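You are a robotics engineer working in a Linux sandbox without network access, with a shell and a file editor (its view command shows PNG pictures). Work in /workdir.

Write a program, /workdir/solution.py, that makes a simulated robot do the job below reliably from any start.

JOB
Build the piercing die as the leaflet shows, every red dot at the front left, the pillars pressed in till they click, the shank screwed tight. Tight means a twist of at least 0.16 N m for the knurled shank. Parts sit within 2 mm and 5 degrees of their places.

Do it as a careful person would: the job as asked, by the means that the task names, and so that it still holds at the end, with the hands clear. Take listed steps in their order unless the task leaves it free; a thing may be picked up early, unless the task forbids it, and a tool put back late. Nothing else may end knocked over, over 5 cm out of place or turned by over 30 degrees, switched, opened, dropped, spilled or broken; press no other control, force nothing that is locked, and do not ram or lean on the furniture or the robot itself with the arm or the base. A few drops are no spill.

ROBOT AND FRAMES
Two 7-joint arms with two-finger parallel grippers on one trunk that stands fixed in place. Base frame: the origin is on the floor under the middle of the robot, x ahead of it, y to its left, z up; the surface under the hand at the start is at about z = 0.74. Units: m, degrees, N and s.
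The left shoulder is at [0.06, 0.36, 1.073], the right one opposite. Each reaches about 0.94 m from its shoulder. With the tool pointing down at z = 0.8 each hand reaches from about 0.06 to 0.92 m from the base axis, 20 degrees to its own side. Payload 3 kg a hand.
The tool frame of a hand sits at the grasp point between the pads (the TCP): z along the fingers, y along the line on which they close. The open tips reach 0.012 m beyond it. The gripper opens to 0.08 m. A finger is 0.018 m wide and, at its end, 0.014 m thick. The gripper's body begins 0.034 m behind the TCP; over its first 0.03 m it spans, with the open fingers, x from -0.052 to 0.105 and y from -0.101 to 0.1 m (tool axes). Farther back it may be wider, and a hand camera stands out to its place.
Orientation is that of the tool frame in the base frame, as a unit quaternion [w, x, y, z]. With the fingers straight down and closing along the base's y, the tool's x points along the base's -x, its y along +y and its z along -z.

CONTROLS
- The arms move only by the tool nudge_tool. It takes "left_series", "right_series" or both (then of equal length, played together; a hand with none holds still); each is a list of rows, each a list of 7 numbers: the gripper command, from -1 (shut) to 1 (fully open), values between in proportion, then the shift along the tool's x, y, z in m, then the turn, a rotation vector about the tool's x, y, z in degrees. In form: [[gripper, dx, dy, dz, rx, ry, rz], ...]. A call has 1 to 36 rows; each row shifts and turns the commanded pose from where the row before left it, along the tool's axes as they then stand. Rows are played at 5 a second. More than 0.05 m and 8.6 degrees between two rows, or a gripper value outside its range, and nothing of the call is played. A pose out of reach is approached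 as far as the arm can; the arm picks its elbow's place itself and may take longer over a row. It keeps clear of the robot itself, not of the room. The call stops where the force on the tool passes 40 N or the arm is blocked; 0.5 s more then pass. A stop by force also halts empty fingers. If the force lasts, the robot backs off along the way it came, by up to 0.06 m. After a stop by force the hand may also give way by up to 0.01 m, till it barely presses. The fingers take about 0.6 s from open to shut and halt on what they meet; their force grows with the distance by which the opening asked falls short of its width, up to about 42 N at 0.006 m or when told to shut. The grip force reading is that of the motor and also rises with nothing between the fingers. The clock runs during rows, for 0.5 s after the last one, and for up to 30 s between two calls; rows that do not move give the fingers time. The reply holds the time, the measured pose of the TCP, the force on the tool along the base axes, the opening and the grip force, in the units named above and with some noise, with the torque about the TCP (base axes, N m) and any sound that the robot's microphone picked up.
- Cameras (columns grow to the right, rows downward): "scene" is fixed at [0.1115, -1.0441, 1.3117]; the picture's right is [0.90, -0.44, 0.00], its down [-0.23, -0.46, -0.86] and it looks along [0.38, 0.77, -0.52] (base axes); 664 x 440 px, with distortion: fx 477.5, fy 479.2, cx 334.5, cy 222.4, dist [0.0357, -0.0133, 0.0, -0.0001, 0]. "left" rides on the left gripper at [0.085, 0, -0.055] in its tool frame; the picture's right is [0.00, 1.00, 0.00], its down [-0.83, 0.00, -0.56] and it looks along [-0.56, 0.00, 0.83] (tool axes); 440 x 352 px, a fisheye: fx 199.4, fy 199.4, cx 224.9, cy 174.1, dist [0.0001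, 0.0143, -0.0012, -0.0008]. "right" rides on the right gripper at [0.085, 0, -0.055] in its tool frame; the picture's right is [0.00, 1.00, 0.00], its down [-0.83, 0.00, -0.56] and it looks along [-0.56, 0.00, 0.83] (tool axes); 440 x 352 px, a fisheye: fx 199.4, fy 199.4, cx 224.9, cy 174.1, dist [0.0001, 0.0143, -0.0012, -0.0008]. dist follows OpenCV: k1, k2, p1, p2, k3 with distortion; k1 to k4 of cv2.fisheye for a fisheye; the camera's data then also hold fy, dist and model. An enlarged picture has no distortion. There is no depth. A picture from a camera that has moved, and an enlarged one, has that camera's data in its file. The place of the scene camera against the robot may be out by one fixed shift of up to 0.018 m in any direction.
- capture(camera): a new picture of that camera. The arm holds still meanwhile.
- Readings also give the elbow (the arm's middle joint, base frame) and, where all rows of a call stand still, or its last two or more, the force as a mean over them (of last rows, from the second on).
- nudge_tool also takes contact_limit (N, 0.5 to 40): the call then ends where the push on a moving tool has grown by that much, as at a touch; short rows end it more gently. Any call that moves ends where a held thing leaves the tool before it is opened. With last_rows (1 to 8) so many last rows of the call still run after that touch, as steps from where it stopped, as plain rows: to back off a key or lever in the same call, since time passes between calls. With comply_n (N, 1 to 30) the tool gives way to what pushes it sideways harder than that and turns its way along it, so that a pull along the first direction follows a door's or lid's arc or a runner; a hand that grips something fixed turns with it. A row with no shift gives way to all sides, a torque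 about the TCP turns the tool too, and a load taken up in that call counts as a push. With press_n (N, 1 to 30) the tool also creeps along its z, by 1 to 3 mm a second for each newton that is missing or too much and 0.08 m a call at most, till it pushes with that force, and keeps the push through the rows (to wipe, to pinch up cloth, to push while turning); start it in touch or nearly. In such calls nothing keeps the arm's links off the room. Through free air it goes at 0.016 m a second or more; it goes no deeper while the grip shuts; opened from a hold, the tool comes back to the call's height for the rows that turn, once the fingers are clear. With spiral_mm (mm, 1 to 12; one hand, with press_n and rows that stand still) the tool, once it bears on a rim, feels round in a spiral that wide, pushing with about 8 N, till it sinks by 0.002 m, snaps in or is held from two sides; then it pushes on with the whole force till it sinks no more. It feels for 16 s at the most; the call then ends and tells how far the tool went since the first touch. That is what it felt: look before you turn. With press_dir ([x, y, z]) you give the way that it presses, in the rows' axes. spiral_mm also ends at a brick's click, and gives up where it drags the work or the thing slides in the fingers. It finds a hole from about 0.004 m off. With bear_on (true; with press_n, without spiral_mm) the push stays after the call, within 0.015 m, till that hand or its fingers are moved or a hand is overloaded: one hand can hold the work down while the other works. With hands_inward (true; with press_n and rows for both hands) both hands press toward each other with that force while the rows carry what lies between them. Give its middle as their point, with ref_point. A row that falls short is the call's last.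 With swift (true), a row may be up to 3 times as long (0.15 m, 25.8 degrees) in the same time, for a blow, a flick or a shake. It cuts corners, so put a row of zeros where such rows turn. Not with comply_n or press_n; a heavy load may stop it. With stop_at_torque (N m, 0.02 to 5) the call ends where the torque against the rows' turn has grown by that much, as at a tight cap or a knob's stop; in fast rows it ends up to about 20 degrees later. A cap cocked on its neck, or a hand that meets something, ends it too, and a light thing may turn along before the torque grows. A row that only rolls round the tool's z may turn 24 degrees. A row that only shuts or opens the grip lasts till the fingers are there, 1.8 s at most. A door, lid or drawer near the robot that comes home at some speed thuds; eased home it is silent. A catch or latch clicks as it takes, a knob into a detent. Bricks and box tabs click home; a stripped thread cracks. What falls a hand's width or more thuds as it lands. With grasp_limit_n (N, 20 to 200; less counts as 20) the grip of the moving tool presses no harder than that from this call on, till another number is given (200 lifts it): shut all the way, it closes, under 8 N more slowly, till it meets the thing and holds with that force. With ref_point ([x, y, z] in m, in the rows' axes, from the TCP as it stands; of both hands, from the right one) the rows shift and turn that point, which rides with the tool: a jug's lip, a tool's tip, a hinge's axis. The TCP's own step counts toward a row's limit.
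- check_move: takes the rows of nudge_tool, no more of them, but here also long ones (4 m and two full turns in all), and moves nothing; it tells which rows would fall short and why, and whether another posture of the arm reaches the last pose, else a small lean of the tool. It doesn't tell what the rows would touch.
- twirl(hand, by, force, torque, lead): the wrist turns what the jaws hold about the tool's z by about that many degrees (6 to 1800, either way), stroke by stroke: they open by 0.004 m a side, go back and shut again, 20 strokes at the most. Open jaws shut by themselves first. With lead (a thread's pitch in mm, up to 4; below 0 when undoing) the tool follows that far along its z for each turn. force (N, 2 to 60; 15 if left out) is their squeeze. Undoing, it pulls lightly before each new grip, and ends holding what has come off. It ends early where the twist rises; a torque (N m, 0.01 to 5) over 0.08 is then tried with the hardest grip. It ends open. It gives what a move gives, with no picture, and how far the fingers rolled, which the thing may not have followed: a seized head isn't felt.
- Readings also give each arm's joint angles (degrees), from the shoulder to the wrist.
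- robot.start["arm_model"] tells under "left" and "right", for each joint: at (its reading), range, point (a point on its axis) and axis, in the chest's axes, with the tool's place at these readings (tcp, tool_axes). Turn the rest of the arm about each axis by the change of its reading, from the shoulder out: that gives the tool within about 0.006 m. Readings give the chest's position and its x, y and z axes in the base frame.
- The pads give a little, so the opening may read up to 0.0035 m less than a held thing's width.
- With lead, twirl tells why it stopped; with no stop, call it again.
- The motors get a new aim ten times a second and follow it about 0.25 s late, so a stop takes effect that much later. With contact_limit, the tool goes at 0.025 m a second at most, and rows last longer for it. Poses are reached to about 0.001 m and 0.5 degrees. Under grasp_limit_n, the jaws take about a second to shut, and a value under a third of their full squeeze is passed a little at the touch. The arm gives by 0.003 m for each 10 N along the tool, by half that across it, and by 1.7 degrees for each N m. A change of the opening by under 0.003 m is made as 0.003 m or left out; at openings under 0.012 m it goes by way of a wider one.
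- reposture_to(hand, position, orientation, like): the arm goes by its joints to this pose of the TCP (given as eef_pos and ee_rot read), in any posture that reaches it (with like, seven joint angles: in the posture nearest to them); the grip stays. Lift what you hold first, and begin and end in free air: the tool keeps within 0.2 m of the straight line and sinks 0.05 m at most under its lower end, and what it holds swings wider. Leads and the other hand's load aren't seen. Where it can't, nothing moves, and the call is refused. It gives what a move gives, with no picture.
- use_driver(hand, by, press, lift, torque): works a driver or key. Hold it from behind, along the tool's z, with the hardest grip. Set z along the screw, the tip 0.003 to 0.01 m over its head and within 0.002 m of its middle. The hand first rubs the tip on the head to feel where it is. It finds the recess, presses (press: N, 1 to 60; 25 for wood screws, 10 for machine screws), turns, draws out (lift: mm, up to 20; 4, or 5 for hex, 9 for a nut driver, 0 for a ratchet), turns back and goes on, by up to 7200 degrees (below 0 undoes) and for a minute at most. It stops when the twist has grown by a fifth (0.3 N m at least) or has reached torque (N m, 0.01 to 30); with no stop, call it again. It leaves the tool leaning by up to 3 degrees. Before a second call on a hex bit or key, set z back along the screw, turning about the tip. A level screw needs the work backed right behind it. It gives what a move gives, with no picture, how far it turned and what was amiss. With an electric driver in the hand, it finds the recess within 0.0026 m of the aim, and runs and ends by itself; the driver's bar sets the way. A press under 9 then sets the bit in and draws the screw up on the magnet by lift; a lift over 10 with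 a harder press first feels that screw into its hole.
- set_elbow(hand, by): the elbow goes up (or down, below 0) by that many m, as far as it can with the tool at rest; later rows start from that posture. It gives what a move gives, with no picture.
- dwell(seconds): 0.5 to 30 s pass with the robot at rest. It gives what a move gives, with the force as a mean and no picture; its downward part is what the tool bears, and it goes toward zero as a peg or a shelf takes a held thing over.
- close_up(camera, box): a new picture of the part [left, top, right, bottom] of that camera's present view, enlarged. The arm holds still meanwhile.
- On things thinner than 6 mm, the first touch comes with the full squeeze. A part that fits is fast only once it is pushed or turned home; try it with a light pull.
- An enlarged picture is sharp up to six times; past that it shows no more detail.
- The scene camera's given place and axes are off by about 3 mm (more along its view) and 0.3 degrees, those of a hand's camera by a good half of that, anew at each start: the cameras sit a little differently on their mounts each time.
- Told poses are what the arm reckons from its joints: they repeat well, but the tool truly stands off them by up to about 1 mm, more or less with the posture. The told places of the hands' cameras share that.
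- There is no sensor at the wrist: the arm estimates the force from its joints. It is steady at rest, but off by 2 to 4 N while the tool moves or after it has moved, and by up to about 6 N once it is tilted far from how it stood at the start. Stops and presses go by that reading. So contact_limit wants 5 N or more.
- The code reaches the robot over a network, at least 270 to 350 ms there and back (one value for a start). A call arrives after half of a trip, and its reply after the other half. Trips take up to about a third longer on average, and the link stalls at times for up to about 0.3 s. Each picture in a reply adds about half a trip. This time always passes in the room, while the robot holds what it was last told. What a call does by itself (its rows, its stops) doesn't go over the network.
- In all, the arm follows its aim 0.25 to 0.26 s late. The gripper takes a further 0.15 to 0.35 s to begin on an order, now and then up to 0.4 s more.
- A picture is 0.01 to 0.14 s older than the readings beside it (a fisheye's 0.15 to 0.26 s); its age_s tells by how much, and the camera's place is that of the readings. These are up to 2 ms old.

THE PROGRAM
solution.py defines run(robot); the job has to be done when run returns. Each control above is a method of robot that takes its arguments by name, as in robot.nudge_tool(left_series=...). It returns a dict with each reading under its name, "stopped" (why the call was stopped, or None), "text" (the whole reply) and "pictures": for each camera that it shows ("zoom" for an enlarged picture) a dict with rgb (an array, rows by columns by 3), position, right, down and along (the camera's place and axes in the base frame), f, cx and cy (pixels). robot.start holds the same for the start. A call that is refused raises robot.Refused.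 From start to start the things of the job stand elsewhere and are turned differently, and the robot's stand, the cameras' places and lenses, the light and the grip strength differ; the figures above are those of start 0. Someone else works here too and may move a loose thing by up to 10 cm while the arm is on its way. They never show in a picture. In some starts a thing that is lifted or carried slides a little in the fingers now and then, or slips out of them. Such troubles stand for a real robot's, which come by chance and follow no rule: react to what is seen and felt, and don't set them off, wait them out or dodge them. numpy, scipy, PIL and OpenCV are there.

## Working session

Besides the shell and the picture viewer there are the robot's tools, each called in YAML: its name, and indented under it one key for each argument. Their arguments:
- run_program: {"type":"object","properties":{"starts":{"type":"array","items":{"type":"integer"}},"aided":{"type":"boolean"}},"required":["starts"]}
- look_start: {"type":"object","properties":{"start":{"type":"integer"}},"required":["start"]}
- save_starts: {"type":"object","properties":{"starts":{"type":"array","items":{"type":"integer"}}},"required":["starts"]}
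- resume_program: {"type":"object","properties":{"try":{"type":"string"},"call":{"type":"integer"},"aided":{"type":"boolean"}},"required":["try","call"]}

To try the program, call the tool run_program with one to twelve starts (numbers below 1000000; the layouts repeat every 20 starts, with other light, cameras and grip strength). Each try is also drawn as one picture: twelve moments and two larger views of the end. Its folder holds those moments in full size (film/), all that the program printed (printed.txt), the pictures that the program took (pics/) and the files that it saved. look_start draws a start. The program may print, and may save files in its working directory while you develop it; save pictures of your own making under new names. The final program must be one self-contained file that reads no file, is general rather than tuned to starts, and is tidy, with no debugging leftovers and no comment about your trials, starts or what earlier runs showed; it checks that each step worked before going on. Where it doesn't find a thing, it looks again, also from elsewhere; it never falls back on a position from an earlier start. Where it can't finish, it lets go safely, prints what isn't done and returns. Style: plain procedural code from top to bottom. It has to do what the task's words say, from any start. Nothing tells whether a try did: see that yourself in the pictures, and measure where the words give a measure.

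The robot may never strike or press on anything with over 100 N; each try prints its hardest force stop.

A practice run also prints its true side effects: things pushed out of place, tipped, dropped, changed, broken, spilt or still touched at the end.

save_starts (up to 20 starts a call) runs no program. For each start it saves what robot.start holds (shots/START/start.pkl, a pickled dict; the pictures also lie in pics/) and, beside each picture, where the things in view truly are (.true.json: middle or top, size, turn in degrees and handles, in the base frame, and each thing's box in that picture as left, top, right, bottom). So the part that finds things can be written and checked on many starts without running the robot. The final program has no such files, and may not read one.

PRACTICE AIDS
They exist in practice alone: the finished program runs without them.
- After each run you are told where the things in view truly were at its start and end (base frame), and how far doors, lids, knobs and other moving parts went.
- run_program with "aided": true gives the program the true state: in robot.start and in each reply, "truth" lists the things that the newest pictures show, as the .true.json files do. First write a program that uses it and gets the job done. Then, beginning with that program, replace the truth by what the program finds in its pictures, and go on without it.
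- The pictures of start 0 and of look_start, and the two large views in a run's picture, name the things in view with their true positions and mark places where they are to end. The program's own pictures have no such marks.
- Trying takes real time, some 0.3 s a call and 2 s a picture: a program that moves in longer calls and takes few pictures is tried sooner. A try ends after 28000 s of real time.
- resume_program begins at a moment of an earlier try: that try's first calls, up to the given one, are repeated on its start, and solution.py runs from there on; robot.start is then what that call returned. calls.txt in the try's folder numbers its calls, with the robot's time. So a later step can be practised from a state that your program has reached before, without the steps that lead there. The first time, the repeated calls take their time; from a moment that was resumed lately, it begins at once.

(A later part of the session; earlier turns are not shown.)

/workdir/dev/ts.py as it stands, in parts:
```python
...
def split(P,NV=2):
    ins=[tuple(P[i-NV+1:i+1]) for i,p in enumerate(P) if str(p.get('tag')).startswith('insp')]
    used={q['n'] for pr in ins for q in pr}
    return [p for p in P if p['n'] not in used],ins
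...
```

View /tmp/a.png

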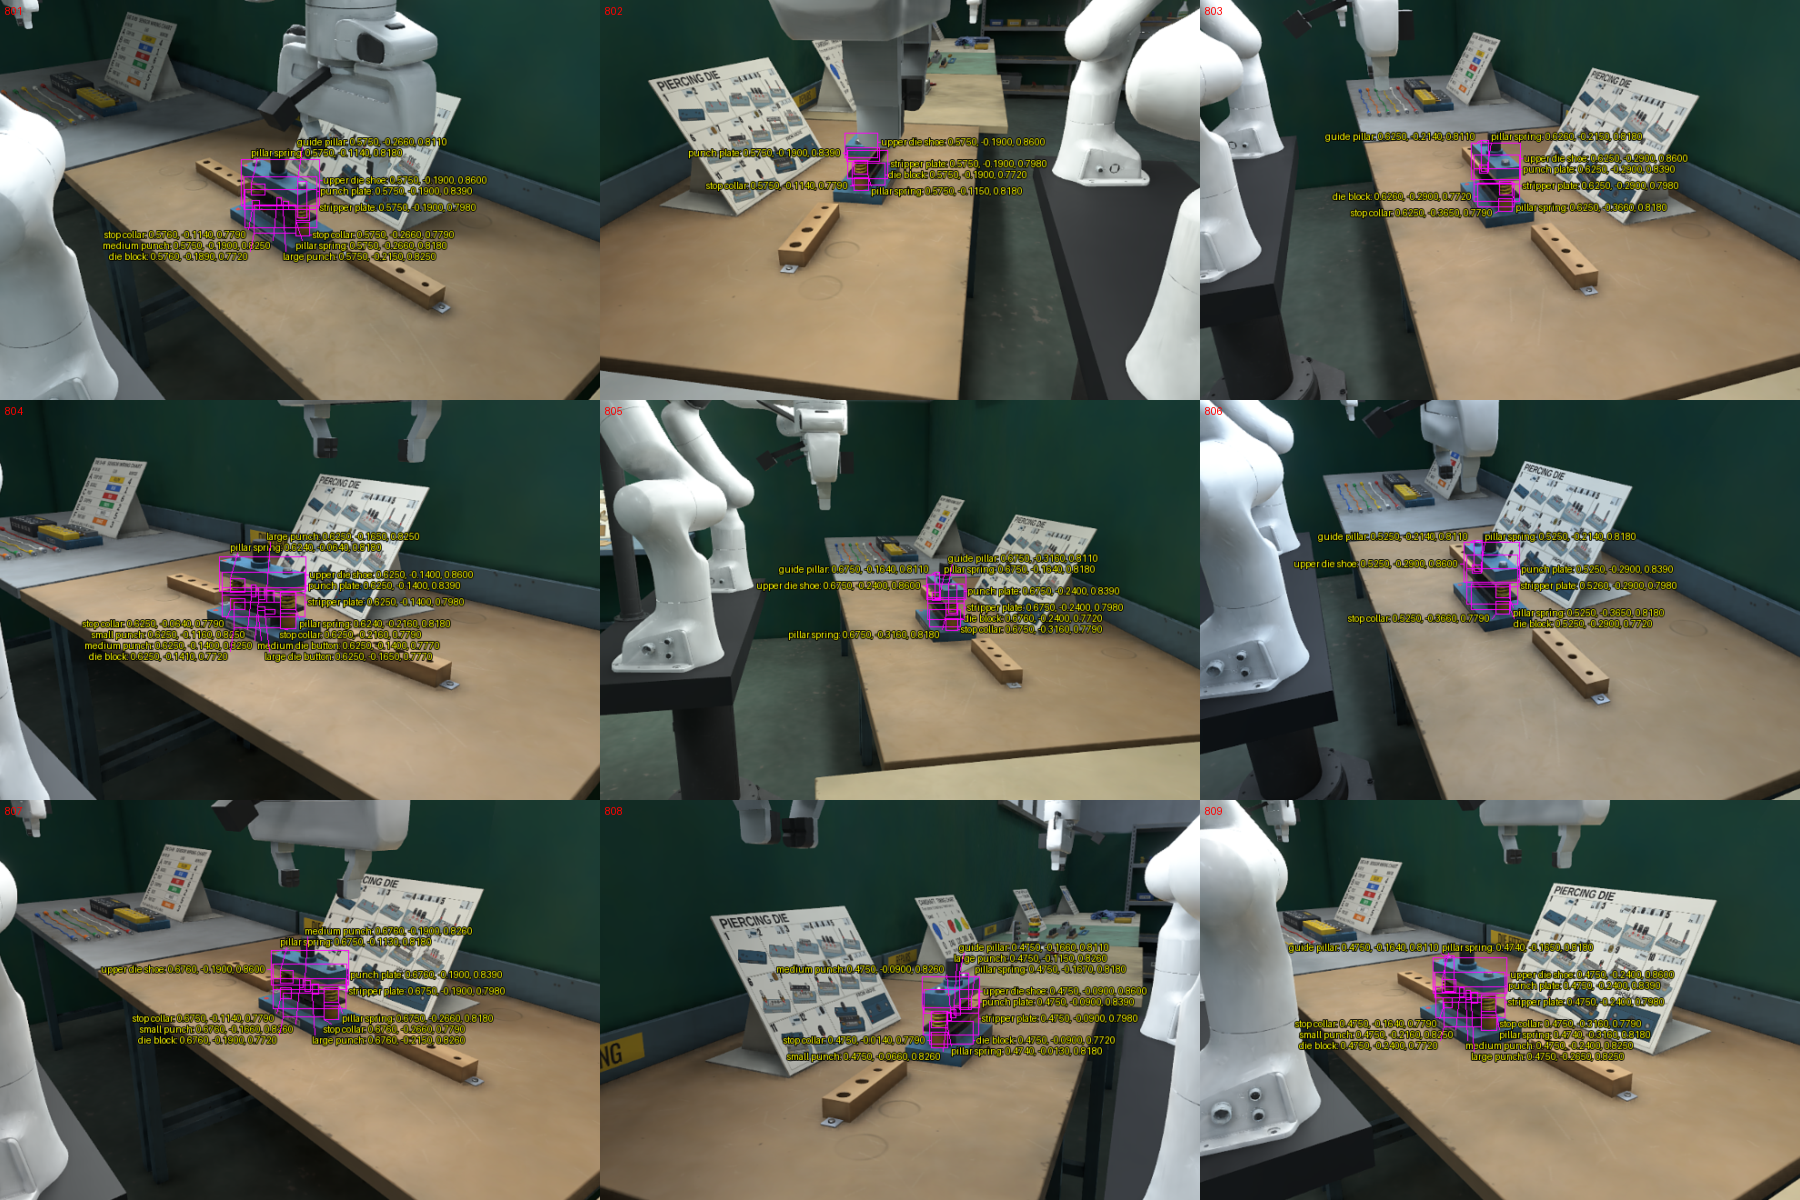

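```bash
cd /workdir; python3 - <<'P'
from PIL import Image, ImageDraw
import glob,os,re,numpy as np
W=Image.new('RGB',(5*360,4*300))
for i,s in enumerate(range(800,810)):
    d=f'runs/050_start{s}'
    last=max(glob.glob(d+'/pics/*_zoom.png'),key=lambda f:int(os.path.basename(f).split('_')[0]))
    m=Image.open(last); m.thumbnail((360,300)); ImageDraw.Draw(m).text((5,5),str(s),fill='red'); W.paste(m,((i%5)*360,(i//5)*600))
    f=Image.open(sorted(glob.glob(d+'/film/*.png'))[-1]).convert('RGB')
    cx,cy={800:(343,165),801:(281,195),802:(264,165),803:(300,185),804:(261,195),805:(345,200),806:(292,180),807:(308,190),808:(352,205),809:(266,190)}[s]
    cx+=20 if s!=800 else 0
    W.paste(f.crop((cx-78,cy-70,cx+78,cy+60)).resize((360,300),Image.LANCZOS),((i%5)*360,(i//5)*600+300))
W.save('/tmp/a.png')
P
```

```text
(no output)
```

View /tmp/a.png

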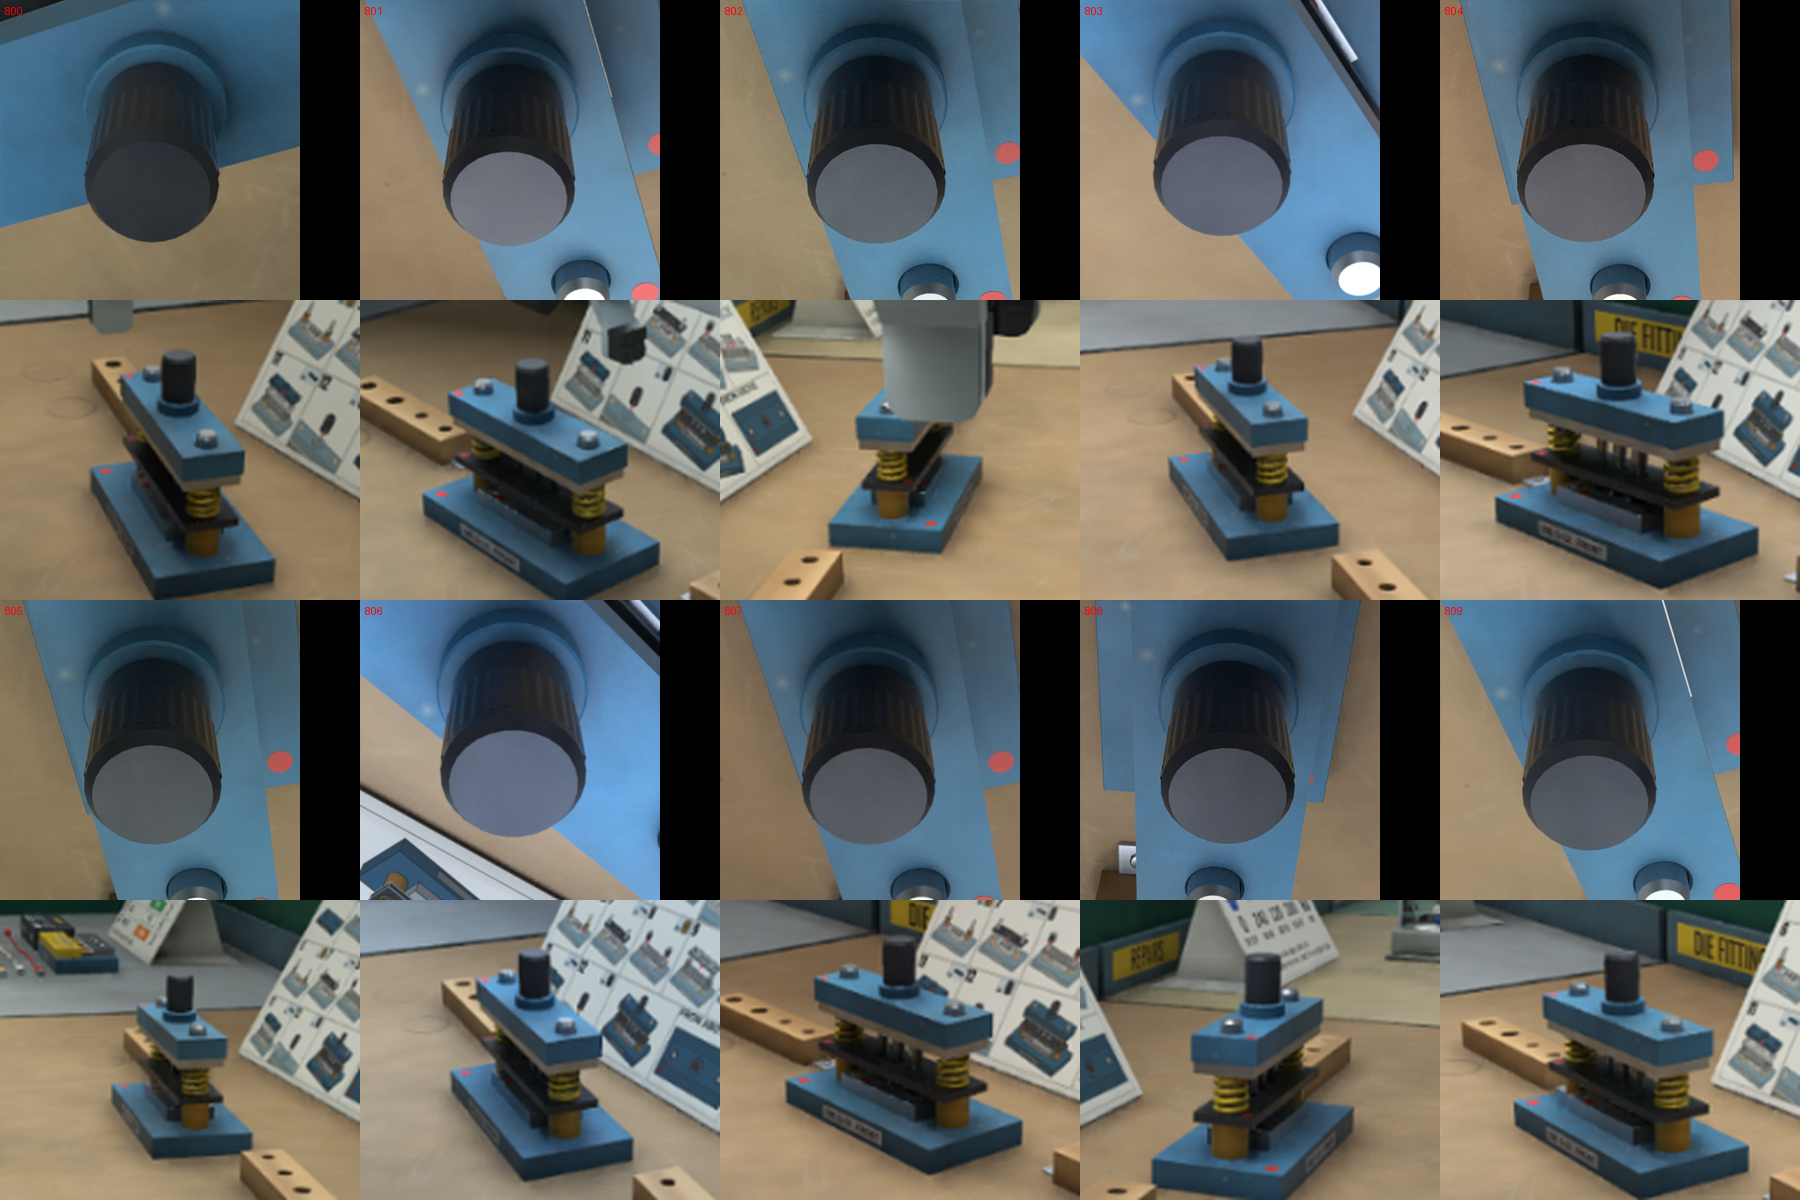

